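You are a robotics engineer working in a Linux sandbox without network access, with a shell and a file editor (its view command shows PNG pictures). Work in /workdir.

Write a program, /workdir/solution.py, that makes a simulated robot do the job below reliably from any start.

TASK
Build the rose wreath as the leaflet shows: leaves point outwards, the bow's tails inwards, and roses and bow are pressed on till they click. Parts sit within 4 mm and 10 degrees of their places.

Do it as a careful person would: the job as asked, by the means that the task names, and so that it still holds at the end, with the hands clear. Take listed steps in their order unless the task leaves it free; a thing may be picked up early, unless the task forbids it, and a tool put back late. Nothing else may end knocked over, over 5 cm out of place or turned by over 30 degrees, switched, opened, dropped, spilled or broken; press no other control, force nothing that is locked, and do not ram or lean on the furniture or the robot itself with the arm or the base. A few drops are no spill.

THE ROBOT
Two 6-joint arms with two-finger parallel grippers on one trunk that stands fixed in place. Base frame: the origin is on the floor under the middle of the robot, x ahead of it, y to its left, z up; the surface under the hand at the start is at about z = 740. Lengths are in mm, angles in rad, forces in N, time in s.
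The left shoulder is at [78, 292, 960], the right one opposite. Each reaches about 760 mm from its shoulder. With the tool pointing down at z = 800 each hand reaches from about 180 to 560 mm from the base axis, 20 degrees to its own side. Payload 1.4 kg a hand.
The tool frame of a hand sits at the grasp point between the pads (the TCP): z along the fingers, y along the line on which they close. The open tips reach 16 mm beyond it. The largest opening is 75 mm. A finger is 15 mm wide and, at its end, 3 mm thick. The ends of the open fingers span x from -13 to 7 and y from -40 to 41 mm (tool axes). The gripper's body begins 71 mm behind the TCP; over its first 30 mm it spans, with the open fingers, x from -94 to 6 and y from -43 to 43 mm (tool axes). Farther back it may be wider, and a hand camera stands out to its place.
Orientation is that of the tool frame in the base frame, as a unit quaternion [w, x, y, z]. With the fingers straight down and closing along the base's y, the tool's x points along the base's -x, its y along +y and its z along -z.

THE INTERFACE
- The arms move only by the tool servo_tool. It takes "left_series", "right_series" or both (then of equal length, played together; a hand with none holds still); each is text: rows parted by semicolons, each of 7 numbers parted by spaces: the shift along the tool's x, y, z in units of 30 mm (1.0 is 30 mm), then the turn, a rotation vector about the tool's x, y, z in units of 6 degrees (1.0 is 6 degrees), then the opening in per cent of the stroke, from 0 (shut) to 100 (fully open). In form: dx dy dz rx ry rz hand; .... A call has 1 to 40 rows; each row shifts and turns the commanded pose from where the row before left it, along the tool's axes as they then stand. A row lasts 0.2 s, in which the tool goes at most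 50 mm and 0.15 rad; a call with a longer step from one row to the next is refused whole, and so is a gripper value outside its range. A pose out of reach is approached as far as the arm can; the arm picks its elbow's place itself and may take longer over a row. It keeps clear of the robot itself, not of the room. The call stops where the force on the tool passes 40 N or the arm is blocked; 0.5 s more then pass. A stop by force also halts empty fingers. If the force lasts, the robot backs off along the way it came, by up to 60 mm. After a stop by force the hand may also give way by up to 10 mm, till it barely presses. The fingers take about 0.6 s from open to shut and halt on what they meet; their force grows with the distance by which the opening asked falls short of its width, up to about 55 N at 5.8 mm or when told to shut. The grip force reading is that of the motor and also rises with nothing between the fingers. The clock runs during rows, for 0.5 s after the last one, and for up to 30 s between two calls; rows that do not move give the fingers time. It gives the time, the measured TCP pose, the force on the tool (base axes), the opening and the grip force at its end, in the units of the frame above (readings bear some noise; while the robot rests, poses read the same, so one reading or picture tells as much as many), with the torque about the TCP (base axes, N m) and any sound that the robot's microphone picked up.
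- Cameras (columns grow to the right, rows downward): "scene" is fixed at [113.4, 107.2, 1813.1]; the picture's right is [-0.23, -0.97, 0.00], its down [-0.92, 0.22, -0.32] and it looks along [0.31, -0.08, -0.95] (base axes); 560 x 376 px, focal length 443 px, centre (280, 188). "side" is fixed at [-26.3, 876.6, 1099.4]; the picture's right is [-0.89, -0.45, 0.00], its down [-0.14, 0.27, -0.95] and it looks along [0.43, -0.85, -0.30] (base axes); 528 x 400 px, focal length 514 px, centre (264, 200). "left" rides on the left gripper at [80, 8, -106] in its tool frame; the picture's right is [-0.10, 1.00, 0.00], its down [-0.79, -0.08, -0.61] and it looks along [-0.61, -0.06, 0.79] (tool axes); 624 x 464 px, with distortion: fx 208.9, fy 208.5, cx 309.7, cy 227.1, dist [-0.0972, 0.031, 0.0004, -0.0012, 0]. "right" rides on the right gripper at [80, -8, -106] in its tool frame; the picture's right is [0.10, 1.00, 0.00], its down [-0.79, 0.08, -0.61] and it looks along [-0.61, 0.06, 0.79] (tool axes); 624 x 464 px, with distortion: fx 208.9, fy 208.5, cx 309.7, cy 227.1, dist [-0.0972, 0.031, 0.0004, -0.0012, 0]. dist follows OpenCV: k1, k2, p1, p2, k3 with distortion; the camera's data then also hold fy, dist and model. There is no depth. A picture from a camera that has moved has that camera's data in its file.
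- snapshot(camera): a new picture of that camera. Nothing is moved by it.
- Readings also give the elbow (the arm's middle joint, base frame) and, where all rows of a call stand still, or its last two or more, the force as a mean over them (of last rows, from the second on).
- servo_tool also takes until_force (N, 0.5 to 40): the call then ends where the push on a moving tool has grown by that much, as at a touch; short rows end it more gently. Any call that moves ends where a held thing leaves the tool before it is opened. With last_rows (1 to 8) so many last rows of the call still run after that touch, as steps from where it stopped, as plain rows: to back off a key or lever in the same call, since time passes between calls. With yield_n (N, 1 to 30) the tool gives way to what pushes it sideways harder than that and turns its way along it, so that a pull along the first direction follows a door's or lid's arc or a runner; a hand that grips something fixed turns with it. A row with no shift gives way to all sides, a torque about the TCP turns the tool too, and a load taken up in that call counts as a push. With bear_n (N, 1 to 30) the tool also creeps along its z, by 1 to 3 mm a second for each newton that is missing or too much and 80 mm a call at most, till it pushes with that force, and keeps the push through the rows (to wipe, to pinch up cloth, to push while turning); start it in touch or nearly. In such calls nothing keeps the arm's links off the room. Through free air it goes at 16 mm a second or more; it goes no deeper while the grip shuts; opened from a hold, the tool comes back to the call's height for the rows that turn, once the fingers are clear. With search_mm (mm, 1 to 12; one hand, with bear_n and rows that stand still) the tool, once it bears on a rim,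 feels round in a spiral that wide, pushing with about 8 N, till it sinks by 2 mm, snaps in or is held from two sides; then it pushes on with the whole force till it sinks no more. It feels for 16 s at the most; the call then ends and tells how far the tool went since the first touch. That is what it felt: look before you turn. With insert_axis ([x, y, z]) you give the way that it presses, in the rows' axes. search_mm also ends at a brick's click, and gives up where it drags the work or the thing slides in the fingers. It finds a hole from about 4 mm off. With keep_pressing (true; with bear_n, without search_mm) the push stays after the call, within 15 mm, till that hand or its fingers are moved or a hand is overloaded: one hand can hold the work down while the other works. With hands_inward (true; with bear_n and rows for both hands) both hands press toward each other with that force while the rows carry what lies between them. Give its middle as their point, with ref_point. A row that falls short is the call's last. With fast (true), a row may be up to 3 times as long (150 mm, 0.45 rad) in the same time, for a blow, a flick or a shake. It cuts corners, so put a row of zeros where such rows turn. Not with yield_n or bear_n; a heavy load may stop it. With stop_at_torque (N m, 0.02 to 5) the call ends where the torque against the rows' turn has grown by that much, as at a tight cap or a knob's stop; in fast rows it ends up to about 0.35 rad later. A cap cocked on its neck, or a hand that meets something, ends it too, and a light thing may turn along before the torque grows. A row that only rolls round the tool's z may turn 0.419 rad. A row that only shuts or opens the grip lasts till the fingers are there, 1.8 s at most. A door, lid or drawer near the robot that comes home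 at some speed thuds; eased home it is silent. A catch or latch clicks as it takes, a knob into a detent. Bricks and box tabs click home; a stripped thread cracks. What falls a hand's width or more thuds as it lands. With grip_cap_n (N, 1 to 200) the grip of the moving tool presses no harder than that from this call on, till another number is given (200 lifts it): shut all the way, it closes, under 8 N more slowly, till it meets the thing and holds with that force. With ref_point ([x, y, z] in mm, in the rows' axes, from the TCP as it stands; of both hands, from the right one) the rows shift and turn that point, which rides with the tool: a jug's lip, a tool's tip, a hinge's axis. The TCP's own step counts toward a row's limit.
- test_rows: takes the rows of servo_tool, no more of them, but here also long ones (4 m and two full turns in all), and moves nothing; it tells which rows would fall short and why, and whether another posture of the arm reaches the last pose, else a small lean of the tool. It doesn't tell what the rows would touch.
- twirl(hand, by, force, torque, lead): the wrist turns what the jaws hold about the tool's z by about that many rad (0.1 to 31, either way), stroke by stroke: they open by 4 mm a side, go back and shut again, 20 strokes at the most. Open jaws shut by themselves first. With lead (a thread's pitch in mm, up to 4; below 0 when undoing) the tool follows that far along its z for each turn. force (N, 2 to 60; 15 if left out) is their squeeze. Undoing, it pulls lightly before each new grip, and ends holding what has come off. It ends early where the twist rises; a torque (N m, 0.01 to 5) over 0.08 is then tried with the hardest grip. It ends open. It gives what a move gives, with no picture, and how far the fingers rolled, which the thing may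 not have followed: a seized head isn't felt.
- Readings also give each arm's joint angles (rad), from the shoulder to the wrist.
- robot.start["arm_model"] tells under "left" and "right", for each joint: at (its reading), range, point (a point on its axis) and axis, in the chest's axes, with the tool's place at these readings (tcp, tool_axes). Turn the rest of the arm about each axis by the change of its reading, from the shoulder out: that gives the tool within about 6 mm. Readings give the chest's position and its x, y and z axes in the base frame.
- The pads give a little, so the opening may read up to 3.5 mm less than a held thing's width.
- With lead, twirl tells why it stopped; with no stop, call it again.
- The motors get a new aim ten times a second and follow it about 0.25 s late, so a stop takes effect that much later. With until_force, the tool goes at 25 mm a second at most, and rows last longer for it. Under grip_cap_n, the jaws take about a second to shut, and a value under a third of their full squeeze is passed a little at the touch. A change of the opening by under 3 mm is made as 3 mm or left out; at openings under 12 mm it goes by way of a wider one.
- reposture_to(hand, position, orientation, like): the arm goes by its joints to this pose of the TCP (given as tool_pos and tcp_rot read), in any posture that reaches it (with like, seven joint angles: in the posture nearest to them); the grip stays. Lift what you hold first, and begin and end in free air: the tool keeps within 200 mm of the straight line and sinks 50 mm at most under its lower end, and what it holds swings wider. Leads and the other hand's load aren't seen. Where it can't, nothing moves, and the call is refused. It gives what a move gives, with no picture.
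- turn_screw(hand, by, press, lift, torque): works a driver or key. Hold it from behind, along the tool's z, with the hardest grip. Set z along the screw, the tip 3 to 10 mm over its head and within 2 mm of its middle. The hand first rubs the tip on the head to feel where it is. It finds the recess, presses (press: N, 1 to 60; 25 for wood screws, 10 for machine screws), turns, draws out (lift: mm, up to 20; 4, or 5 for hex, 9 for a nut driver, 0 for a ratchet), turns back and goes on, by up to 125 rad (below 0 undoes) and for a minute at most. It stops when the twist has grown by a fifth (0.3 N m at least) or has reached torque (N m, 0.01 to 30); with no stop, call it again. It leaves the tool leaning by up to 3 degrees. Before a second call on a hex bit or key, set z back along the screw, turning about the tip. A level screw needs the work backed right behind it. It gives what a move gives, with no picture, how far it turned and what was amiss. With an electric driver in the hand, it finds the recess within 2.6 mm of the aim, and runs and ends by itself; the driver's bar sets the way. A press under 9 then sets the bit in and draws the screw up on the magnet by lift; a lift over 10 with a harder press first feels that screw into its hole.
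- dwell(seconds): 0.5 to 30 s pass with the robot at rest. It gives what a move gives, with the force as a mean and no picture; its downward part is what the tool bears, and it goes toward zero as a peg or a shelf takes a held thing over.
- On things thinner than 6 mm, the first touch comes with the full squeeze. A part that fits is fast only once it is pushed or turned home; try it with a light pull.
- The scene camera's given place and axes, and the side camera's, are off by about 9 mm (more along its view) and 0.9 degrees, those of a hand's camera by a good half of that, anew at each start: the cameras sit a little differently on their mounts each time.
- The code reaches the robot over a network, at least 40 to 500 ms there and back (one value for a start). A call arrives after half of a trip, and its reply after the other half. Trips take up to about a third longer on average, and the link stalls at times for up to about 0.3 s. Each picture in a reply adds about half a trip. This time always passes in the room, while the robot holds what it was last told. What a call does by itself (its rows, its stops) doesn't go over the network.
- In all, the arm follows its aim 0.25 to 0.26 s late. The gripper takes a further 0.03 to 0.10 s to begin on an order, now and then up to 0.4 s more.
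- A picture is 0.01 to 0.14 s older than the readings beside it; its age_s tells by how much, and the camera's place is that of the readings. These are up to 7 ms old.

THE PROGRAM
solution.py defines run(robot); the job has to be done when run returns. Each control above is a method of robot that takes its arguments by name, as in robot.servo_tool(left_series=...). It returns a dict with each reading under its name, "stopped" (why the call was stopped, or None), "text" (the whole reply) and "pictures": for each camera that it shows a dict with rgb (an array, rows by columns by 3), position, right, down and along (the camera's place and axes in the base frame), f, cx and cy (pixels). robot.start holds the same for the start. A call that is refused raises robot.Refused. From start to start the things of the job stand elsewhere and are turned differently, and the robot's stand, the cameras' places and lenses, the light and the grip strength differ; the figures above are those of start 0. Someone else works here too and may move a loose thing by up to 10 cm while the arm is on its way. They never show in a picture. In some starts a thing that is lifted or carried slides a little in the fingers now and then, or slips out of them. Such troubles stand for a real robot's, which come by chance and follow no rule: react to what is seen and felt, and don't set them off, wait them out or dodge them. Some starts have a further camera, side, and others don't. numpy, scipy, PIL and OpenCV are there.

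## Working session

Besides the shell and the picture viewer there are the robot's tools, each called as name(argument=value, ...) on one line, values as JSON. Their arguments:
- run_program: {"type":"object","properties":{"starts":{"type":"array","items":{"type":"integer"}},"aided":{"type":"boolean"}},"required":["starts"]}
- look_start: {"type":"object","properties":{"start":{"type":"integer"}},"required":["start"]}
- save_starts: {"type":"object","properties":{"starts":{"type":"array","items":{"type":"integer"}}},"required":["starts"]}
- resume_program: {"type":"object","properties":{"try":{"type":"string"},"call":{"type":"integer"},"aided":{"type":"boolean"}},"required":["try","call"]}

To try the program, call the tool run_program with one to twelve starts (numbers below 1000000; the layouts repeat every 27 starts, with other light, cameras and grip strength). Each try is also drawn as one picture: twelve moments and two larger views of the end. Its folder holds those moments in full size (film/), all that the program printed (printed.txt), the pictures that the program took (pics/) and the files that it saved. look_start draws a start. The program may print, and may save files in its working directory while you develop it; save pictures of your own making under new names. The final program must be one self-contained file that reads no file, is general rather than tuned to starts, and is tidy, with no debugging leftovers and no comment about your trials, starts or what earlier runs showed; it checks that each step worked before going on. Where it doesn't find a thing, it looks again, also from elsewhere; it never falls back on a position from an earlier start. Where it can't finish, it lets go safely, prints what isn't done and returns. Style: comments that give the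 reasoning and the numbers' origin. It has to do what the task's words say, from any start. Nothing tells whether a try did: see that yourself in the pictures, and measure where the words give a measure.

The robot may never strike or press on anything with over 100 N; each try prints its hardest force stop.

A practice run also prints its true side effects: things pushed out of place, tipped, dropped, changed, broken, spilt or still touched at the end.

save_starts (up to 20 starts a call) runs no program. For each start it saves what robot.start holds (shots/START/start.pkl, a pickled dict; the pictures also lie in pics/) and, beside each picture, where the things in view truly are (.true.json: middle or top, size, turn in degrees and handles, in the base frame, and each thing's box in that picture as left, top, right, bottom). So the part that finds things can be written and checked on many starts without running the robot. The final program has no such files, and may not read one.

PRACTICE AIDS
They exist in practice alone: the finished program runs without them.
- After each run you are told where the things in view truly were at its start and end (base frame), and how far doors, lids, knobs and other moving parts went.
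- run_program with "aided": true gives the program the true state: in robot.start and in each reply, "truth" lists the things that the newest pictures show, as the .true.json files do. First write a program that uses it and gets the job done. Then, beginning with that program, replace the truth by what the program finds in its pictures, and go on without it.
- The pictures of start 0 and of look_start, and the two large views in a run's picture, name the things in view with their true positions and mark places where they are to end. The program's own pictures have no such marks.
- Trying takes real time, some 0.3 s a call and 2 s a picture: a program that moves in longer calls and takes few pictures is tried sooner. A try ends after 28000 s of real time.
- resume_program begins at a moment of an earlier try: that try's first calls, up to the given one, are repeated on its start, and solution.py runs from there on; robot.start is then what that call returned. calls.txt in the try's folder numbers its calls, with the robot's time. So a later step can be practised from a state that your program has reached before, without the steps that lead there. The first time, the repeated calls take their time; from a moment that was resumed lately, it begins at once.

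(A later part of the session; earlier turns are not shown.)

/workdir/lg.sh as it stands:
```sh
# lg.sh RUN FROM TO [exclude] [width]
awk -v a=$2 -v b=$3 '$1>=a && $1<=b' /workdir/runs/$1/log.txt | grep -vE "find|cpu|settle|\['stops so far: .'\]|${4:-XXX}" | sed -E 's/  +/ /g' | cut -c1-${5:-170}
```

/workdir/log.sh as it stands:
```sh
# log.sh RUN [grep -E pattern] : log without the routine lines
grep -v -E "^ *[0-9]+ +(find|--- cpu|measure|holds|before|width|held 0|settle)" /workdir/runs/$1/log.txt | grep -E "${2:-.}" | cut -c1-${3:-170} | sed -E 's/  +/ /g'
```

```bash
cd /workdir && cat src/i_wreath.py src/j_fitting.py; cat t_.py; cat exps/dev.py
```

```text
# ---------------------------------------------------------------- the wreath

# The leaves' tips reach to 133 mm from the ring's middle; more is cleared, as the ring slides while it is built.
WREATH_RADIUS, PLACE_RADIUS = 135.0, 146.0
# The middles of the dovetail (towards the quarter before) and of the socket (towards the next one), on an arc.
# A joint can be pulled 2 mm apart; they coincide when it is half way.
JOINTS = {way: pose(rot_z(45 * way * DEG), [*polar(RING_MID, 45 * way, 0.5 * way - 6), 0]) for way in (-1, 1)}
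JOINT_PLAY = loose([0.4, 0.7, 0.3], [0.01, 0.01, 0.02])


class Seat:
    """Where one part belongs: its quarter of the ring, counted anticlockwise from the loop, and its pose on that arc."""

    def __init__(self, kind, quarter, radius=None, degrees=0.0):
        self.kind, self.quarter, self.degrees, self.part = kind, quarter, degrees, None
        self.local = np.eye(4) if radius is None else pose(rot_z(degrees * DEG), [*polar(radius, degrees), RING_TOP])


def leaflet():
    """The leaflet's steps.  A leaf's x points outwards; so does the bow's, which turns its tails inwards."""
    plain = (1, 2, 3)
    return {"the looped arc": [Seat("looped", 0)],
            "the two side arcs": [Seat("plain", 1), Seat("plain", 3)],
            "the last arc": [Seat("plain", 2)],
            "the five leaves": [Seat("leaf", 0, SLOT_RADIUS, angle) for angle in SLOTS["looped"]]
            + [Seat("leaf", quarter, SLOT_RADIUS) for quarter in plain],
            "the orange roses": [Seat("orange", quarter, RING_MID, PEGS["plain"][0]) for quarter in plain],
            "the white roses": [Seat("white", quarter, RING_MID, PEGS["plain"][1]) for quarter in plain],
            "the bow": [Seat("bow", 0, RING_MID)]}


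def flattened(T):
    return lying([*T[:2, 3], heading_of(T)])


def sharp_edged(points):
    """On a dressed arc, the petals' outline is less exact than the rest."""
    return np.where(points[:, 2] > PEG_TOP + 0.1, 0.3, 1)


def distances(part, places):
    """How near a part comes to each of some places on the table."""
    return np.linalg.norm(apply(part.T, part.shape.sparse)[:, None, :2] - places, axis=2).min(0)


class Wreath:
    """What has been built so far, and where it lies."""

    def __init__(self, bench):
        self.bench, self.steps, self.site = bench, leaflet(), None
        self.seats = sum(self.steps.values(), [])

    @property
    def arcs(self):
        return {seat.quarter: seat.part for seat in self.seats if seat.part and seat.kind in ARCS}

    @property
    def frame(self):
        return self.arcs[0].T if self.arcs else self.site

    def undone(self):
        return [name for name, seats in self.steps.items() if not all(seat.part for seat in seats)]

    def neighbours(self, quarter):
        return {way: self.arcs[(quarter + way) % 4] for way in (-1, 1) if (quarter + way) % 4 in self.arcs}

    def place(self, seat):
        """A seat's pose; that of an arc follows from its neighbours."""
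        if seat.kind not in ARCS and seat.quarter in self.arcs:
            return self.arcs[seat.quarter].T @ seat.local
        options = [arc.T @ JOINTS[-way] @ inv(JOINTS[way]) for way, arc in self.neighbours(seat.quarter).items()]
        options = options or [self.frame @ pose(rot_z(seat.quarter * np.pi / 2))]
        return between(options[0], options[-1], 0.5) @ seat.local

    def holds(self, seat, T):
        """Whether a part with this pose sits in a seat, with some of the allowed 4 mm and 10 degrees to spare."""
        middle, place = pose(None, SHAPES[seat.kind].middle), self.place(seat)
        if seat.kind == "looped":  # it may lie anywhere near the place that was chosen
            return gap(T, flattened(T))[1] < 3 * DEG and abs((T @ middle)[2, 3] - TABLE - middle[2, 3]) < 3.2 and gap(T, place)[0] < 12
        distance, angle = gap(T @ middle, place @ middle)
        say("    holds", seat.kind, seat.quarter, (inv(place @ middle) @ T @ middle)[:3, 3], rotvec((inv(place) @ T)[:3, :3]) / DEG)  #DEV
        return distance < 3.2 and (tilt_of(T) if seat.kind in ROSES else angle) < 8 * DEG

    def fill(self, seat, part):
        T = part.T
        seat.part, part.seat, part.host = part, seat, None if seat.kind in ARCS else self.arcs[seat.quarter]
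        part.T = flattened(T) if seat.kind in ARCS else T

    def empty(self, seat):
        part, T = seat.part, seat.part.T
        seat.part = part.seat = part.host = None
        part.T = T

    def choose_site(self):
        """A place between the boards, well within both arms' reach, from which few parts have to be cleared away."""
        boards = self.bench.calibration.boards
        places = grid(np.arange(350, boards[:, 0].mean() + 70, 6), np.arange(boards[1, 1], boards[0, 1], 6))
        # An arm serves all seats well from up to 440 mm, and not at all from 500 mm; a finger at the ring's outside needs 119 mm.
        stretches = np.sort(np.maximum(cdist(places, [arm.kin.foot for arm in self.bench.arms]) - 430, 0), 1)
        costs = stretches @ [0.2, 0.04] + 0.5 * np.maximum(119 - self.bench.ground.room(places, TABLE), 0)
        for part in self.bench.parts:
            costs += (part.kind != "looped") * (distances(part, places) < PLACE_RADIUS) * (1 + 2 * part.setbacks)
        self.site = lying([*places[costs.argmin()], 0])

    def fit_ring(self, views, part, T, spread, reaches, expected):
        """Fit a part and the arcs together; gives the part's guess, the arcs' poses and the share of their outline that is found.

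        The last camera is taken as exact, so that everything comes out as that arm reckons, whatever its small errors."""
        bench, middle = self.bench, self.frame[:3, 3]
        arcs = {quarter: arc for quarter, arc in self.arcs.items() if arc is not part}
        roses = [seat for seat in self.seats if seat.kind in ROSES and seat.part not in (None, part)]
        views = [view.behind(bench.around(middle, part, *arcs.values(), *(seat.part for seat in roses), radius=240)) for view in views]
        ring = [(dressed(arc.kind, tuple((seat.kind, seat.degrees) for seat in roses if seat.quarter == quarter)), arc.T) for quarter, arc in arcs.items()]
        # One arc on another makes no edge to go by.
        hiding = ring if part.kind in ARCS else [(seat.part.shape, seat.part.T) for seat in roses]
        guesses = [Guess(part.shape, T, spread, [view.behind(hiding) for view in views], expected=expected)]
        for number, (shape, known) in enumerate(ring):
            others = [view.behind([(part.shape, T)] + ring[:number] + ring[number + 1:]) for view in views]
            guesses.append(Guess(shape, flattened(known), loose([4, 4, 1.5], [0.005, 0.005, 0.04]), others, middle, sharp_edged))
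        numbers = {quarter: number + 1 for number, quarter in enumerate(arcs)}
        ties = [(numbers[k], numbers[(k + 1) % 4], JOINTS[1], JOINTS[-1], JOINT_PLAY) for k in numbers if (k + 1) % 4 in numbers]
        fit(guesses, reaches, [loose(2, 0.004)] * (len(views) - 1) + [loose(0.01, 1e-5)], ties)
        share = sum(guess.met.sum() for guess in guesses[1:]) / max(sum(guess.shown.sum() for guess in guesses[1:]), 10) if arcs else 1
        moved = [twist(arc.T, guess.T, arc.middle)[[0, 1, 2]].round(1) for arc, guess in zip(arcs.values(), guesses[1:])]  #DEV
        say("    measure", (twist(T, guesses[0].T, apply(T, part.shape.middle)) / ([1] * 3 + [DEG] * 3)), guesses[0].met.round(), guesses[0].shown.round(), "ring %.2f" % share, *moved)  #DEV
        mark(guesses[0].views, "measure", (part.kind, guesses[0].T), *[(arc.kind, guess.T) for arc, guess in zip(arcs.values(), guesses[1:])])  #DEV
        return guesses[0], {arc: guess.T for arc, guess in zip(arcs.values(), guesses[1:])}, share

    def shift(self, poses, move=np.eye(4)):
        for arc, T in poses.items():
            arc.T = move @ T

    def measure(self, views, part, T, spread, reaches, expected=None):
        """Measure a part against the ring, and bring the ring up to date, also where it has slid as a whole."""
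        best, known = self.fit_ring(views, part, T, spread, reaches, expected), {arc: arc.T for arc in self.arcs.values()}
        if best[2] < 0.5:
            for move in self.slides([view.behind([(part.shape, T)]) for view in views]):
                self.shift(known, move)
                best = max(best, self.fit_ring(views, part, T, spread, ROUGH, expected), key=lambda fitted: fitted[2])
            self.shift(known)
        if best[2] < 0.4:
            raise Trouble("the wreath is not seen")
        self.shift(best[1])
        return best[0]

    def slides(self, views):
        """Moves that the wreath may have made, going by its colours; these tell little of its turn."""
        middle, rng = self.frame[:3, 3], np.random.default_rng()
        best, spread = np.zeros((1, 3)), np.array([50, 50, 0.2])
        for blur in (8, 5, 3, 1.5, 0):
            trials = best[rng.integers(len(best), size=1500)] + rng.normal(size=(1500, 3)) * spread
            R = Rotation.from_rotvec(np.outer(trials[:, 2], UP)).as_matrix()
            moves = stack(R, middle - R @ middle + trials * [1, 1, 0])
            scores = sum(cover(seat.part.shape, views, middle, blur)(moves @ seat.part.T) for seat in self.seats if seat.part)
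            best, spread = trials[np.argsort(0.2 * np.abs(trials[:, 2]) - scores)[:10]], spread / 2.5
        return [nudge(np.eye(4), np.r_[best[0, :2], 0, 0, 0, best[0, 2] + turn * DEG], middle) for turn in (0, -5, 5, -10, 10)]

    def confirm(self, seat, part, views):
        """Whether some pictures show a part in a seat; the first fit may only serve to find the ring."""
        for _ in range(2):
            guess = self.measure(views, part, self.place(seat), loose(2, 0.06), ROUGH)
            if guess.best_share > 0.35 and self.holds(seat, guess.T):
                part.T = flattened(guess.T) if part.kind in ARCS else guess.T
                return True
        return False
# ---------------------------------------------------------------- fitting one part

def slip(arm, size):
    """The covariance of a held part's move: it mostly slides between the pads, or turns about the line on which they close."""
    M = freedoms(arm.tool @ pose(None, [0, 0, 8]), apply(arm.tool @ arm.hold, arm.load.shape.middle))
    return M @ loose([size, size / 2, size], np.array([0.03, 0.06, 0.03]) * size) @ M.T


def held_pose(arm, views):
    """The held part's guess; if it is not where it was in the fingers, other poses are tried."""
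    shape, expected, best = arm.load.shape, arm.tool @ arm.anchor, None
    for attempt, move in enumerate(np.random.default_rng().multivariate_normal(np.zeros(6), slip(arm, 4.5), 30)):
        T = nudge(expected, move, apply(expected, shape.middle)) if attempt else arm.tool @ arm.hold
        guess = Guess(shape, T, slip(arm, 4 if attempt else 1.5), views, expected=expected)
        fit([guess], ROUGH)
        guess.worth = guess.share * guess.met.sum() * (1 if attempt else 1.25)  # a slip needs clear evidence
        best = max(best or guess, guess, key=lambda each: each.worth)
        if attempt in (0, 10, 20) and best.best_share > (0.6 if attempt == 0 else 0.5):
            break
    say("    held", attempt, twist(arm.tool @ arm.hold, best.T, apply(best.T, shape.middle)) / ([1] * 3 + [DEG] * 3), best.met.round(), best.shown.round())  #DEV
    mark(views, "held %.2f" % best.share, (arm.load.kind, best.T))  #DEV
    return best


def screened(ways, point, screens):
    """For each direction, whether one of some points stands in the way of seeing a point from there."""
    rays = screens - point
    grazing = np.sqrt(np.maximum((rays ** 2).sum(1) - 4.5 ** 2, 0))  # for a line of sight that passes 4.5 mm beside
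    return np.concatenate([(some @ rays.T > grazing).any(1) for some in batches(ways, 300)])


def offsets(count, spacing):
    """Aims for one attempt after another: the middle twice, then a spiral round it."""
    numbers = np.maximum(np.arange(count) - 1, 0)
    return spacing * np.sqrt(numbers)[:, None] * np.c_[np.cos(2.4 * numbers), np.sin(2.4 * numbers), 0 * numbers]


def leaf_tilt(side, share=1.0):
    """A leaf goes in with its blades raised and one side down, so that a corner of its tab leads."""
    return rot_y(-20 * DEG * share) @ rot_x(20 * DEG * share * side)


class Fitting:
    """Brings a held part into its seat.  The arm can place it to a millimetre or so, which the fits only just allow;
    so both cameras measure it against the ring before each attempt, and its depth afterwards tells whether it went in."""

    def __init__(self, wreath, arm, seat):
        self.wreath, self.bench, self.arm, self.seat = wreath, wreath.bench, arm, seat
        self.part, self.witness = arm.load, None

    @property
    def now(self):
        return self.arm.tool @ self.arm.hold

    def go(self, T, within=None, step=4.0, touching=False):
        self.arm.go(T @ inv(self.arm.hold), within, step, touching)

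    def arrive(self, T, points):
        """Carry the part to a pose over its seat, and have the other hand's camera watch some points of it from the side."""
        bench, arm, shape = self.bench, self.arm, self.part.shape
        bench.travel(arm, T @ inv(arm.hold))
        body = shape.sparse[np.linalg.norm(shape.sparse[:, None] - points, axis=2).min(1) > 16]
        screens = np.vstack([apply(T, body), apply(arm.tool, hand_shape(round(arm.width)).sparse)])
        watched, seated = apply(T, points), apply(self.wreath.place(self.seat), points)
        own = unit((arm.tool @ arm.eye)[:3, 3] - seated.mean(0))

        def wish(ways):
            return 2.5 * ((ways @ own) ** 2 + np.abs(ways[:, 2] - 0.5) + 2 * np.mean([screened(ways, point, screens) for point in watched], 0))

        with contextlib.suppress(Trouble):  # one camera will do if it must
            self.witness = bench.stand(np.vstack([seated + 8 * UP, seated + 28 * UP]), wish, [bench.other(arm)], (215, 265, 320, 390))
        say("   witness", *(np.round(x, 1) for x in (bench.last if self.witness else [])), "own", own)  #DEV
        self.gauge(1.5, ROUGH)
        arm.anchor = arm.hold

    def views(self):
        return [self.bench.snap(arm) for arm in (self.witness, self.arm) if arm]

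    def gauge(self, doubt=0.7, reaches=FINE):
        """Measure the ring, and the part in the fingers, where it may have slid from its anchor by so many mm.

        Were the anchor moved each time, the part would creep along whichever way the pictures tell the least of."""
        arm, views, place = self.arm, self.views(), self.wreath.place(self.seat)
        guess = self.wreath.measure(views, self.part, self.now, slip(arm, doubt), reaches, arm.tool @ arm.anchor)
        if gap(place, self.wreath.place(self.seat))[0] > 20:
            raise Trouble("the wreath has been moved")
        slipped = guess.surprise > 3.5
        if guess.best_share < 0.45:
            T = held_pose(arm, guess.views).T
            slipped = gap(T, guess.T)[0] > 2
            guess = self.wreath.measure(views, self.part, T, slip(arm, 1.5), ROUGH) if slipped else guess
        if guess.best_share < 0.3:
            raise Trouble("the %s is not seen in the fingers" % NAMES[self.part.kind])
        arm.hold = inv(arm.tool) @ guess.T
        say("      off anchor", twist(arm.tool @ arm.anchor, guess.T, guess.pivot) / ([1] * 3 + [DEG] * 3), "%.1f" % guess.surprise, slipped)  #DEV
        if slipped:
            arm.anchor = arm.hold

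    def lower(self, target, point, above, below):
        """Sink a point of the part through its place in a pose, from some mm above to some mm below; target gives that pose."""
        arm = self.arm

        def miss():
            """Sideways from the way down, and in height."""
            way, offset = arm.swoop(apply(self.now, point)), apply(self.now, point) - apply(target(), point)
            return np.linalg.norm(offset - way * offset[2] / way[2]), offset[2]

        def start(height):
            way = arm.swoop(apply(target(), point))
            return shifted(target(), way * height / way[2]) @ inv(arm.hold)

        arm.go(start(above + 1), 1.2, 4)
        self.gauge()
        arm.go(start(above), 0.6, 4, done=lambda: miss()[0] < 0.45 and -0.8 < miss()[1] - above < 2 and arm.near(start(above), 2))
        say("   over %.1f %.1f" % miss())  #DEV
        arm.sink(apply(self.now, point), miss()[1] + below)

    # ---- arcs

    def arc_pose(self, heights, pinned, offset):
        """The pose with its two joints at these heights over their places, one of them exactly over its own."""
        place, neighbours = self.wreath.place(self.seat), self.wreath.neighbours(self.seat.quarter)
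        ends = {way: (neighbours[way].T @ JOINTS[-way] if way in neighbours else place @ JOINTS[way])[:3, 3] + heights[way] * UP for way in JOINTS}
        chord, own = unit(ends[1] - ends[-1]), (JOINTS[1] - JOINTS[-1])[:3, 3]
        R = rot_z(np.arctan2(chord[1], chord[0])) @ rot_y(-np.arcsin(chord[2])) @ rot_z(-np.arctan2(own[1], own[0]))
        return pose(R, ends[pinned] + offset - R @ JOINTS[pinned][:3, 3])

    def join_arc(self):
        """Lower the arc half way into one joint after the other, then right down.  An end that waits is kept clear by a tilt."""
        ways = waiting = list(self.wreath.neighbours(self.seat.quarter))
        joint = lambda way: self.wreath.neighbours(self.seat.quarter)[way].T @ JOINTS[-way]
        height = lambda way: (self.now @ JOINTS[way] - joint(way))[2, 3] - RING_TOP
        self.arrive(shifted(self.wreath.place(self.seat), 28 * UP), np.array([JOINTS[way][:3, 3] + RING_TOP * UP for way in ways]))
        for offset in offsets(5 + 4 * len(ways), 0.6):
            way = waiting[0]
            offset = offset - 0.5 * way * joint(way)[:3, 1]  # the dovetail is chamfered, but the arcs' ends are not
            heights = {way: RING_TOP - 0.5, -way: RING_TOP + (8 if -way in waiting else -8 if -way in ways else -0.5)}
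            self.lower(lambda: self.arc_pose(heights, way, offset), JOINTS[way][:3, 3], 2.7, 5.3)
            self.gauge(1.0, ROUGH)
            say("   arc down", way, offset[:2], *[(inv(joint(w)) @ self.now @ JOINTS[w])[:3, 3] for w in ways], self.arm.force)  #DEV
            if -3.3 < height(way) < -1.6:  # on top of its neighbour it stays higher than this
                self.arm.sink((self.now @ JOINTS[way])[:3, 3], 4)
                self.gauge(1.0, ROUGH)
                say("   arc more", *[(inv(joint(w)) @ self.now @ JOINTS[w])[:3, 3] for w in ways], self.arm.force)  #DEV
            waiting = [each for each in ways if height(each) > -3.3]
            if not waiting:
                return self.go(self.arc_pose({-1: -1, 1: -1}, way, 0), step=2, touching=True)
        raise Trouble("the arc does not go into its joint")

    # ---- leaves

    def plant_leaf(self, side):
        """The tab has only half a millimetre of play.  Tilted, its lowest corner finds the slot from 1.5 mm off,
        slides down into the slot's own corner and sinks by 3 mm; only then is it raised upright."""
        arm, mirror = self.arm, np.array([1, side, 1])
        corner, slot_corner = np.array([-1.2, -2.95 * side, -TAB]), np.array([-1.75, -3.55 * side, 0])

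        def at(x, y, z, share=1.0):
            R = leaf_tilt(side, share)
            return self.wreath.place(self.seat) @ pose(R, slot_corner + mirror * [x, y, z] - R @ corner)

        def where():
            return (apply(inv(self.wreath.place(self.seat)) @ self.now, corner) - slot_corner) * mirror

        def push(force, *poses, onset=-1.0):
            """More than some 4 N would turn the leaf in the fingers; much more than 1 N sideways would drag it out again."""
            path = np.vstack([line(A @ inv(arm.hold), B @ inv(arm.hold), 0.8) for A, B in zip((self.now,) + poses, poses)])
            strain = arm.strain(apply(self.now, corner), self.wreath.place(self.seat)[:3, :3] @ (mirror * force))
            arm.follow(arm.posture(path) + np.outer(ramp(np.arange(1, len(path) + 1) / len(path), onset, onset + 0.5), strain), touching=True)
            self.gauge(1.0, ROUGH)
            say("   leaf", force, where())  #DEV
            return where()

        self.arrive(at(2, 3.6, 18), np.array([[0, 0, -8.0], [0, 0, -2]]))
        for aim in offsets(10, 0.8) + [1.5, 2.1, -0.5]:
            self.lower(lambda: at(*aim), corner, 3, 3)
            x, y, z = where()
            say("   leaf over", aim[:2], where())  #DEV
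            for force in (0.45, 0.8, 1.2):
                if -2.6 < z < 0.2 + 2 * (force < 0.5) and -1 < x < 3.8:
                    x, y, z = push([-0.45, -force, -1.8], at(x - 0.5, y - 1.5, z - 1.5))
            if z < -1.5:
                x, y, z = push([-0.2, -0.2, -2], *(at(x - 0.25 * k, y - 0.25 * k, z - 0.7 * k, 1 - k / 3) for k in (1, 2, 3)))
            for force in (1, 1.5, 2, 2.5):
                if -9 < z < -3:
                    x, y, z = push([0, 0, -force], at(x, y, -TAB - 1, 0), onset=0.5)
            if z < -7:
                return
            self.go(shifted(self.now, (5 - z) * UP))
        raise Trouble("the leaf does not go into its slot")

    # ---- roses and bow

    def press_on(self, T):
        """Set the socket on the peg, where it sinks to a detent 2 mm short of home, and press till it clicks."""
        host = self.wreath.arcs[self.seat.quarter]
        local = inv(host.T) @ T
        at = lambda offset: shifted(host.T @ local, offset)
        height = lambda: (self.now - at(0))[2, 3]
        self.arrive(at(40 * UP), np.array([[0, 0, 3.0]]))  # from this height the hand's own camera still sees the peg
        self.arm.clicked = False
        for offset in offsets(10, 0.8):
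            self.lower(lambda: at(offset + 6.5 * UP), np.zeros(3), 3.5, 4.5)
            say("   peg down", offset[:2], (self.now - at(0))[:3, 3], self.arm.force)  #DEV
            if 4.5 < height() < 6:  # on top of the peg it stays at 7 mm; this may be the socket's mouth
                self.arm.press(self.now[:3, 3], (6,))
                say("   peg pushed", (self.now - at(0))[:3, 3])  #DEV
            if height() <= 4.5:
                self.arm.press(self.now[:3, 3], (8, 14, 20, 26, 32))
            if self.arm.clicked:
                return
        raise Trouble("the %s does not click on" % NAMES[self.part.kind])
from why import *
import time
def show(run,n,xy):
    b=state(run,n) if n else last_state(run); p=min([p for p in b.bench.parts if not p.seat],key=lambda p:np.linalg.norm(p.middle[:2]-xy))
    for a in b.bench.arms: a.load=None
    b.obstacle=None
    ways,pl=b.planner(p,True); t=time.time(); cost,arm,g,T=pl.plan(); G=pl.grasps; more=''
    if arm:
        c,_,U,seat=pl.deliver(arm,np.array([g]),G.held[[g]],np.zeros(1)); P=U@inv(G.held[g].astype(float)); more='%s g%d/%.1f lean %.0f -> %s %s yaw %.0f tilt %.0f'%(arm.side,G.grip[g],G.costs[g],180-tilt_of(T)/DEG,seat,P[:3,3].round(),heading_of(P)/DEG,tilt_of(P)/DEG)
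    print(run,n,p.kind,p.middle.round(),'T%.0f yaw %.0f'%(tilt_of(p.T)/DEG,heading_of(p.T)/DEG),'seats',sorted({w[0].quarter for w in ways}),'spots',len(pl.spots),'%.1f (%.1fs)'%(cost,time.time()-t),more or why(b,p))
    return b,p,pl
if __name__=='__main__':
    for a in (('051_start7',1021,[556,-234]),('051_start7',1049,[556,-234]),('051_start7',1164,[378,-49]),('051_start7',1280,[688,-129]),('051_start5',0,[577,-96]),('051_start4',0,[735,-133])): show(*a)
import pickle,time,os,json,traceback,resource
np.set_printoptions(precision=1,suppress=True,linewidth=250)
class Counted:
    def __init__(s,r,n=0): s.r,s.n,s.start,s.Refused,s.truth=r,n,r.start,r.Refused,r.start.get('truth')
    def __getattr__(s,name):
        f=getattr(s.r,name)
        def g(**k):
            s.n+=1; r=f(**k)
            if r.get('truth'): s.truth=r['truth']
            odd=[l for l in r['text'].split('\n') if l and not re.match(r'clock|chest|stops so far|.* joints allow a turn|(left|right)_(tool_pos|tcp_rot|ft_force|ft_torque|width|grip_force|joint angles|elbow|mean force):',l)]
            if odd and name!='snapshot': say('  !!',str(odd)[:300])
            return r
        return g
ROBOT=None
def say(*a):
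    with open('log.txt','a') as f: print('%4d'%ROBOT.n,*a,file=f)
def note(b,view,reply): view.picture['call']=ROBOT.n; view.picture['cam']=view.arm.side
def mark(views,tag,*items):
    with open('marks.pkl','ab') as f:
        for v in views:
            if 'call' in v.picture: pickle.dump(dict(call=v.picture['call'],cam=v.picture['cam'],T=v.T,hidden=cv2.imencode('.png',v.hidden)[1],wood=v.wood,board=v.board,tag=tag,items=[i for i in items if i[0]]),f)
class Pk(pickle.Pickler):
    def persistent_id(s,o):
        if o is ROBOT: return 'robot'
        if isinstance(o,Shape): return 'S'+next(k for k in SHAPES if SHAPES[k] is o)
        if isinstance(o,type) and o.__module__==__name__: return 'C'+o.__name__
class Un(pickle.Unpickler):
    def persistent_load(s,p): return ROBOT if p=='robot' else SHAPES[p[1:]] if p[0]=='S' else globals()[p[1:]]
def checkpoint(b):
    import gzip
    b.bench.ground.grown={}
    with gzip.open('state%d.pkl'%ROBOT.n,'wb',1) as f: Pk(f).dump(b)
    say('--- cpu %.0f real %.0f mem %d'%(time.process_time(),time.time()-T0,resource.getrusage(0).ru_maxrss/1024))
def restore(path):
    import gzip
    b=Un(gzip.open(path,'rb')).load()
    for a in b.bench.arms:
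        b.bench.ground.top[:54]=888
        if a.load: grasps_of(a.load.kind).opening(np.array([a.grasp]))
    return b
T0=time.time(); RESUME=None; STOP=None
def run(robot):
    global ROBOT
    cv2.setNumThreads(1)
    ROBOT=Counted(robot,RESUME[1] if RESUME else 0)
    try:
        if RESUME: b=restore('/workdir/runs/%s/state%d.pkl'%RESUME)
        else: b=Builder(ROBOT); b.survey(); say('missing',b.bench.missing())
        if STOP:
            adv=Builder.advance; Builder.advance=lambda s:not STOP(s) and adv(s)
        b.build(); checkpoint(b)
        if not STOP: b.finish(); judge(b)
    except SystemExit: pass
    except Exception: print(traceback.format_exc()[-300:]); say(traceback.format_exc())
def verdict(things):
    """dev: judge the true end state; things = (name, centre, yaw)"""
    get=lambda n:[(np.array(c,float),y) for m,c,y in things if n in m]
    lo,pl,le,ro,bo=get('looped'),get('plain'),get('leaf'),get('rose'),get('bow'); bad=[]
    if [len(x) for x in (lo,pl,le,ro,bo)]!=[1,3,5,6,1]: return 'counts %s'%[len(x) for x in (lo,pl,le,ro,bo)]
    h=lo[0][1]+90; c=lo[0][0][:2]-polar(86.7,h,-1.6); worst=[0,0]
    arcs={0:(c,h)}
    def near(name,items,p,z,yaw):
        q,y=min(items,key=lambda i:np.linalg.norm(i[0][:2]-p)); d=np.linalg.norm(q-np.r_[p,z]); a=0 if yaw is None else abs(wrap((y-yaw)*DEG))/DEG
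        worst[0]=max(worst[0],d); worst[1]=max(worst[1],a)
        if d>3.5 or a>8 or abs(q[2]-z)>1.1: bad.append('%s %.1f/%.0f z%+.0f'%(name,d,a,q[2]-z))
        return q,y
    for k in (1,2,3):
        q,y=near('arc%d'%k,pl,c+polar(69.8,h+90*k,-1.6),751,h+90*k-90); arcs[k]=(q[:2]-polar(69.8,y+90,-1.6),y+90)
    for k,a in ((0,-28.2),(0,28.2),(1,0),(2,0),(3,0)): near('leaf%d'%k,le,arcs[k][0]+polar(109.2,arcs[k][1]+a),759,arcs[k][1]+a)
    for k in (1,2,3):
        for a in (-23.1,23.1): near('rose%d'%k,ro,arcs[k][0]+polar(80,arcs[k][1]+a),770,None)
    near('bow',bo,c+polar(62,h),769,h-90)
    return ('BAD '+', '.join(bad[:5])+' (%d)'%len(bad)) if bad else 'GOOD %.1f mm %.0f deg'%tuple(worst)
def judge(b):
    if ROBOT.truth:
        ROBOT.snapshot(camera='scene'); v=verdict([(t['name'],t['centre'],t['yaw']) for t in ROBOT.truth if re.search('arc|leaf s|wreath rose|bow',t['name'])]); say('VERDICT',v); print(v)
```

```bash
cd /workdir && for r in 4 5 10 13 6; do echo "== $r"; grep -n -B4 "fell short" runs/056_start$r/log.txt | cut -c1-330 | grep -v "cpu"; done
```

```text
== 4
269- 553 FETCH leaf [ 733.4 -131.7  741.8] tilt 35
270- 558   push 17.4 instead of 19.1 right [ 746.6 -162.3  745.4] [-48.9  34.8   0. ] [ 0.6  0.5 -0.6]
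271- 558   plan 19.1 right grip 3 cost 5.8 lean 59 room 0.29 at [ 732.6 -127.2  741.2]
272- 561     before [0.4 0.1 0.3] [98.] [157.] 0.47
273: 570 SETBACK the right arm fell short
275- 570 FETCH leaf [ 733.  -127.2  741.5] tilt 33
276: 571 SETBACK the right arm fell short
== 5
388- 814    leaf [-0.45, -0.8, -1.8] [ 1.8  2.4 -1.6]
389- 817     measure [ 0.  -0.  -0.  -0.2 -0.1 -0. ] [ 38. 142.] [125. 177.] ring 0.86 [0.  0.2 0.1] [0. 0. 0.] [-0.   0.2  0.1] [-0.1  0.1  0. ]
390- 817       off anchor [ 0.8 -0.5  1.3 -0.5 -3.2  0. ] 2.2 False
391- 817    leaf [-0.45, -1.2, -1.8] [ 2.3  1.7 -1.9]
392: 818 SETBACK the right arm fell short
== 10
300- 653     before [ 0.6 -0.4 -0.6] [85.] [109.] 0.54
301- 658     stroke [-3.9 -9.3  9.5 10.2  0.6  0.8] [-0.6 -0.7  2.6]
302- 660     stroke [  8.7  -0.1   7.8  -8.4 -22.1   3.2] [ -0.8 -10.2   1.5]
303- 662     stroke [ 21.5   9.    8.8 -47.3 -77.9  12.1] [ -1.6 -19.8   1.3]
304: 663 SETBACK the right arm fell short
306- 663 FETCH leaf [ 230.7 -157.6  746.9] tilt 34
307: 664 SETBACK the right arm fell short
== 13
513-1038   !! ["right hand out of reach, approached as far as the arm can: row 1 (row 1: the arm would meet the robot's body; short by 25.0 mm and 0.07 rad)"]
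514-1038       press 26 [-0.7 -0.2 15.3] [  0.   7.  11. -13.  -7.   3.] None
515-1039   !! ["right hand out of reach, approached as far as the arm can: row 1 (row 1: the arm would meet the robot's body; short by 24.0 mm and 0.07 rad)"]
516-1039       press 32 [ 0.2  1.1 15.6] [  0.   7.  11. -12.  -7.   3.] None
517:1041 SETBACK the right arm fell short
--
533-1064   !! ["right hand out of reach, approached as far as the arm can: row 1 (row 1: the arm would meet the robot's body; short by 25.0 mm and 0.07 rad)"]
534-1064       press 26 [-1.2 -1.4 18.1] [  4.   6.   7. -12.  -9.  -2.] None
535-1065   !! ["right hand out of reach, approached as far as the arm can: row 1 (row 1: the arm would meet the robot's body; short by 25.0 mm and 0.07 rad)"]
536-1065       press 32 [-0.5 -0.4 18.4] [  4.   6.   5. -11.  -9.  -2.] None
537:1067 SETBACK the right arm fell short
== 6
186- 401 FETCH leaf [672.5 -30.7 740.2] tilt 34
187- 402   !! ['left hand out of reach, approached as far as the arm can: row 1 (row 1: the arm would meet the other arm; short by 24.0 mm and 0.087 rad)']
188- 403   !! ['right hand out of reach, approached as far as the arm can: row 1 (row 1: the arm would meet the other arm; short by 27.0 mm and 0.035 rad)']
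189: 403 SETBACK the right arm fell short
```

```bash
cd /workdir && ./log.sh 056_start13 "FETCH|SETBACK|plan|push|BRING" 170 | head -70
```

```text
 51 FETCH bow [540.2 87.3 754.6] tilt 1
 57 plan 7.3 right grip 1 cost 2.2 lean 19 room 0.09 at [538.9 87.5 754.1]
 73 BRING 4.4 seat None [ 482.1 -285.6 782.8] lean 17 room 0.37
 80 FETCH leaf [574.9 -78.3 742.1] tilt 33
 84 plan 5.3 right grip 0 cost 0.2 lean 18 room 0.14 at [573.9 -77.5 741.7]
 102 BRING 4.6 seat None [ 550.8 -186.5 776.6] lean 20 room 0.31
 110 FETCH leaf [493.4 -47.4 742.1] tilt 34
 116 plan 4.8 right grip 0 cost 0.1 lean 3 room 0.24 at [493.7 -46.4 741.2]
 125 BRING 5.5 seat None [ 431.6 -223.5 771.2] lean 5 room 0.62
 132 FETCH white [382.1 -14. 755.2] tilt 1
 136 plan 4.3 left grip 0 cost 0.0 lean 2 room 0.29 at [381.6 -15.1 755.5]
 146 BRING 4.3 seat None [448.8 234.9 778.6] lean 3 room 0.45
 153 FETCH looped [689.2 -32.1 750.7] tilt 1
 158 plan 3.8 right grip 3 cost 1.6 lean 38 room 0.09 at [687.9 -31.3 750.2]
 168 BRING 0.4 seat (0, 0) [499.6 -77.6 760.2] lean 37 room 0.59
 180 FETCH plain [677.1 261.9 760.1] tilt 17
 185 push 13.5 instead of inf left [677.6 339.8 744.8] [ 8.2 -34. 0. ] [ 0.6 -0. -0.8]
 206 FETCH plain [679.6 241.3 761.4] tilt 18
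 211 push 14.1 instead of inf left [680.8 316.3 743.5] [ 9.5 -33.7 0. ] [ 0.6 -0.1 -0.8]
 230 FETCH plain [689.7 225.5 759.9] tilt 15
 235 push 14.5 instead of inf left [679.5 296.8 744.8] [ 5.3 -34.6 0. ] [ 0.6 -0.1 -0.8]
 252 FETCH plain [693.8 205.4 759.1] tilt 13
 257 SETBACK no grasp for the plain arc
 257 FETCH plain [698.6 202.2 752.1] tilt 0
 261 push 14.8 instead of inf left [677.8 271.5 743. ] [ 28.2 -20.7 0. ] [ 0.5 -0.1 -0.9]
 279 FETCH plain [714.3 192.6 752.1] tilt 0
 284 SETBACK no grasp for the plain arc
 284 FETCH plain [562.9 243.7 765.6] tilt 0
 288 plan 0.9 left grip 0 cost 0.2 lean 15 room 0.14 at [560.3 244.9 765.5]
 301 BRING 0.9 seat (1, 0) [432.5 45.6 759.6] lean 15 room 0.47
 334 FETCH plain [494.9 239.1 765.7] tilt 0
 340 plan 2.4 left grip 1 cost 1.1 lean 22 room 0.41 at [493.1 238.4 765.5]
 350 BRING 0.3 seat (3, 0) [ 407.7 -107.9 761.1] lean 22 room 0.25
 407 FETCH plain [706.1 192.2 751.5] tilt 0
 412 push 15.4 instead of inf left [679.9 232.7 743. ] [25.3 24.1 0. ] [ 0.5 -0.1 -0.9]
 430 FETCH plain [721.1 203.3 751.5] tilt 0
 435 SETBACK no grasp for the plain arc
 435 FETCH plain [713.7 191.8 750.3] tilt 0
 439 push 15.7 instead of inf left [715.1 260.4 743.5] [ 21.4 -27.7 0. ] [ 0.6 -0.1 -0.8]
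 463 FETCH plain [725.3 174.4 751.7] tilt 0
 468 SETBACK no grasp for the plain arc
 468 FETCH plain [716.8 173.2 750.7] tilt 0
 472 push 16.2 instead of inf left [709.9 233.7 743.5] [ 13.8 -32.1 0. ] [ 0.6 -0.1 -0.8]
 492 FETCH plain [724.9 153.7 750.9] tilt 0
 497 SETBACK no grasp for the plain arc
 497 FETCH plain [720.9 171.4 750.6] tilt 0
 501 push 16.3 instead of inf left [719.2 230.3 743.5] [ 16.5 -30.8 0. ] [ 0.6 -0.1 -0.8]
 519 FETCH plain [731.7 154. 750.3] tilt 0
 524 plan 8.8 left grip 3 cost 1.6 lean 52 room 0.09 at [727.2 165.4 750.5]
 535 BRING 5.1 seat None [530.6 263.8 773.5] lean 52 room 0.62
 542 FETCH plain [568.3 235.9 764.6] tilt 0
 547 plan 0.4 left grip 0 cost 0.2 lean 15 room 0.25 at [569. 237.2 765.3]
 565 BRING 0.1 seat (2, 0) [355.1 -26.7 760.7] lean 15 room 0.51
 638 FETCH leaf [ 626.7 -460.4 741.5] tilt 33
 643 plan 7.6 right grip 0 cost 0.2 lean 35 room 0.22 at [ 626.6 -458.6 741.3]
 659 BRING 6.9 seat None [518.5 186.8 783.2] lean 53 room 0.20
 666 FETCH leaf [520.5 187.5 764.8] tilt 16
 672 plan 1.1 left grip 0 cost 0.2 lean 17 room 0.17 at [521.7 190.6 754.9]
 686 BRING 0.4 seat (1, -1) [436.3 79.8 780.3] lean 15 room 0.25
 733 FETCH leaf [ 392.6 -342.8 749.4] tilt 18
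 738 plan 1.0 right grip 0 cost 0.6 lean 5 room 0.68 at [ 390. -342.5 748.8]
 747 BRING 0.4 seat (0, 1) [525.6 -80. 784. ] lean 23 room 0.30
 774 FETCH leaf [ 575. -267.2 759. ] tilt 3
 779 plan 0.8 right grip 0 cost 0.0 lean 29 room 0.47 at [ 574.7 -264.5 757.2]
 796 BRING 0.6 seat (0, -1) [527.2 21.2 776.4] lean 32 room 0.33
 827 FETCH leaf [ 556.1 -197.2 755. ] tilt 34
 832 plan 0.6 right grip 0 cost 0.2 lean 18 room 0.26 at [ 554.8 -195.3 756.7]
 844 BRING 0.3 seat (3, 1) [ 427.6 -140.2 782.9] lean 14 room 0.42
 882 FETCH leaf [ 436.6 -231.7 756.8] tilt 34
 887 plan 0.6 right grip 0 cost 0.2 lean 26 room 0.69 at [ 436.4 -232.7 755.8]
```

```bash
cd /workdir && for a in "4 561 572" "5 815 819" "10 658 665" "13 1028 1042"; do set -- $a; echo "== $1"; awk -v a=$2 -v b=$3 '$1+0>=a && $1+0<=b' runs/056_start$1/calls.txt | cut -c1-260; done; ./lg.sh 056_start13 1005 1120 "off anchor|measure" 200 | head -70
```

```text
== 4
561 1303.6 s snapshot
562 1305.6 s servo_tool
563 1307.4 s servo_tool
564 1309.6 s servo_tool
565 1311.3 s servo_tool
566 1313.1 s servo_tool
567 1314.8 s servo_tool
568 1316.6 s servo_tool
569 1318.4 s servo_tool
570 1320.2 s servo_tool
571 1322.3 s servo_tool
572 1325.0 s servo_tool
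== 5
815 1668.2 s servo_tool
816 1668.6 s snapshot
817 1669.1 s snapshot
818 1675.9 s servo_tool
819 1683.2 s servo_tool
== 10
658 1254.6 s servo_tool
659 1256.5 s servo_tool
660 1256.7 s snapshot
661 1258.7 s servo_tool
662 1258.8 s snapshot
663 1260.8 s servo_tool
664 1262.9 s servo_tool
665 1265.6 s servo_tool
== 13
1028 1934.7 s snapshot
1029 1935.0 s snapshot
1030 1936.8 s servo_tool
1031 1938.3 s servo_tool
1032 1939.9 s servo_tool
1033 1941.4 s servo_tool
1034 1942.9 s servo_tool
1035 1944.7 s servo_tool
1036 1946.4 s servo_tool
1037 1947.3 s servo_tool
1038 1948.2 s servo_tool
1039 1949.1 s servo_tool
1040 1951.0 s servo_tool
1041 1953.9 s servo_tool
1042 1961.1 s servo_tool
1006 before [ 0.6 -1.7 -0.6] [167.] [197.] 0.91
1018 width 41.6 44 [0.3 0.1 0.6] [-0.6 -0. -0.6]
1020 held 0 [ 0.5 0.7 1.6 -1. 2. -0.3] [150.] [182.]
1020 BRING 0.3 seat (2, 0) [348.3 3. 776.3] lean 32 room 0.71
1024 witness 2.1 0.0 265.0 [0.4 0.9 0.2] own [-0.8 -0.1 0.6]
1031 over 0.3 3.3
1032 sink 2.2 lead 29 [-0.8 -1.2 1.3]
1033 sink 5.8 lead 39 [-0.8 -1.4 1.6]
1034 sink 6.1 lead 44 [-0.6 -0.3 2.2]
1034 peg down [0. 0.] [-0.4 -1.7 3.7] [-0.6 -0.3 2.2]
1035 press 8 [0.6 0.7 5.6] [ 2. 7. -1. 2. -1. 4.] None
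1036 press 14 [ 0.6 1.7 13.6] [ -0. 6. 8. -10. -7. 2.] None
1037 !! ["right hand out of reach, approached as far as the arm can: row 1 (row 1: the arm would meet the robot's body; short by 11.0 mm and 0.035 rad)"]
1037 press 20 [ 0. 1.4 15.8] [ 0. 6. 11. -12. -7. 3.] None
1038 !! ["right hand out of reach, approached as far as the arm can: row 1 (row 1: the arm would meet the robot's body; short by 25.0 mm and 0.07 rad)"]
1038 press 26 [-0.7 -0.2 15.3] [ 0. 7. 11. -13. -7. 3.] None
1039 !! ["right hand out of reach, approached as far as the arm can: row 1 (row 1: the arm would meet the robot's body; short by 24.0 mm and 0.07 rad)"]
1039 press 32 [ 0.2 1.1 15.6] [ 0. 7. 11. -12. -7. 3.] None
1041 SETBACK the right arm fell short
1041 BRING 0.3 seat (2, 0) [350.3 4. 775.1] lean 32 room 0.69
1044 witness 2.1 0.0 265.0 [0.4 0.9 0.2] own [-0.8 -0.1 0.6]
1058 over 0.3 3.6
1059 sink 4.4 lead 29 [-1.3 -2. 1.8]
1060 sink 8.0 lead 38 [-1.3 -2.3 1.5]
1060 peg down [0. 0.] [-1.3 -1.2 2.1] [-1.3 -2.3 1.5]
1061 press 8 [-1. -1.5 6.9] [ 2. 3. 4. -7. -3. -1.] None
1062 press 14 [-1.7 -2.4 13.4] [ 2. 5. 4. -6. -6. -2.] None
1063 !! ["right hand out of reach, approached as far as the arm can: row 1 (row 1: the arm would meet the robot's body; short by 10.0 mm and 0.035 rad)"]
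1063 press 20 [-0.3 -0.2 18.7] [ 3. 6. 6. -10. -10. -3.] None
1064 !! ["right hand out of reach, approached as far as the arm can: row 1 (row 1: the arm would meet the robot's body; short by 25.0 mm and 0.07 rad)"]
1064 press 26 [-1.2 -1.4 18.1] [ 4. 6. 7. -12. -9. -2.] None
1065 !! ["right hand out of reach, approached as far as the arm can: row 1 (row 1: the arm would meet the robot's body; short by 25.0 mm and 0.07 rad)"]
1065 press 32 [-0.5 -0.4 18.4] [ 4. 6. 5. -11. -9. -2.] None
1067 SETBACK the right arm fell short
1067 BRING 4.2 seat None [ 566.1 -277.4 776.6] lean 32 room 0.34
1074 FETCH orange [ 495.1 -222.2 769.5] tilt 1
1079 plan 0.1 right grip 0 cost 0.0 lean 13 room 0.31 at [ 494.3 -222. 770.2]
1081 before [ 0.2 -0.5 0.5] [144.] [196.] 0.87
1085 width 41.4 44 [ 0.7 -0.4 0.5] [-0.5 0. -0.3]
1087 held 0 [ 0.1 -0.2 -0. 2.7 1.8 0. ] [154.] [175.]
1087 BRING 0.0 seat (2, 0) [352.2 1.6 778.6] lean 12 room 0.53
1091 witness 1.9 0.0 265.0 [0.3 0.9 0.2] own [-0.6 -0.1 0.8]
1102 over 0.3 3.7
1103 sink 1.9 lead 30 [-1.6 -2.1 1.2]
1104 sink 5.6 lead 40 [-1.7 -2.1 1.4]
1105 sink 7.2 lead 46 [-1.4 -1.8 1.5]
1106 sink 7.4 lead 49 [-1.4 -1.7 1.8]
1106 peg down [0. 0.] [-1.2 -0.6 2.7] [-1.4 -1.7 1.8]
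1107 press 8 [-0.3 -0.7 4.8] [ 0. 3. 0. -1. 0. 2.] None
1108 press 14 [ 0.4 0.4 10.4] [-0. 4. 4. -5. 0. 2.] None
1109 press 20 [-0.8 -1. 16.7] [ 0. 9. 2. -3. 2. 3.] None
1110 !! ['heard: snap']
1110 press 26 [-0.4 0.2 22.1] [ 0. 11. 4. -7. 0. 3.] snap
1115 holds orange 2 [0.6 0. 0.9] [-1.3 0.4 -0.2]
1115 FETCH orange [ 568.4 -279.2 769. ] tilt 0
1120 plan 2.0 right grip 0 cost 0.0 lean 23 room 0.30 at [ 569.3 -276.6 768.6]
```

```bash
cd /workdir && python3 seen.py 056_start13 420 185,206,230,257,284,412,439,472,524 3; cat why.py
```

```text
from check import *
def why(b,p):
    g=grasps_of(p.kind); H=b.bench.heights(p); out=[]
    for arm in b.bench.arms:
        T=(p.T@g.turns[:,None]@g.tools).reshape(-1,4,4).astype(np.float32); n=np.tile(np.arange(len(g.tools)),len(g.turns))
        e=np.isfinite(effort(arm,T,g.widths[n],-0.04)); T,n=T[e],n[e]
        if not len(n): continue
        o=g.opening(n); ok=np.isfinite(o); T,n,o=T[ok],n[ok],o[ok]
        h=np.isfinite(hindrance(T,o,g.widths[n],H,0)); h2=np.isfinite(hindrance(T,o,g.widths[n],H,1.1))
        for k in np.unique(g.grip[n]):
            m=g.grip[n]==k; out.append('%s g%d %d/%d/%d %s'%(arm.side[0],k,m.sum(),(h&m).sum(),(h2&m).sum(),'%.1f'%g.costs[n[h2&m]].min() if (h2&m).any() else ''))
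    return '; '.join(out)
def mapof(b,p,r=110,W=330):
    H=b.bench.heights(); xy=p.middle[:2]-(np.indices((W,W)).transpose(1,2,0)-W/2)*2*r/W
    return cv2.applyColorMap(np.clip((H.under(xy)-740)*6,0,255).astype(np.uint8),cv2.COLORMAP_TURBO)
if __name__=='__main__':
    ims=[]
    for a in sys.argv[1:]:
        run,x,y=a.split(','); b=remapped(run); p=min(b.bench.parts,key=lambda p:np.linalg.norm(p.middle[:2]-[int(x),int(y)]))
        print(a,why(b,p)); ims.append(mapof(b,p))
    montage(ims,'tmp/a.png',4)
```

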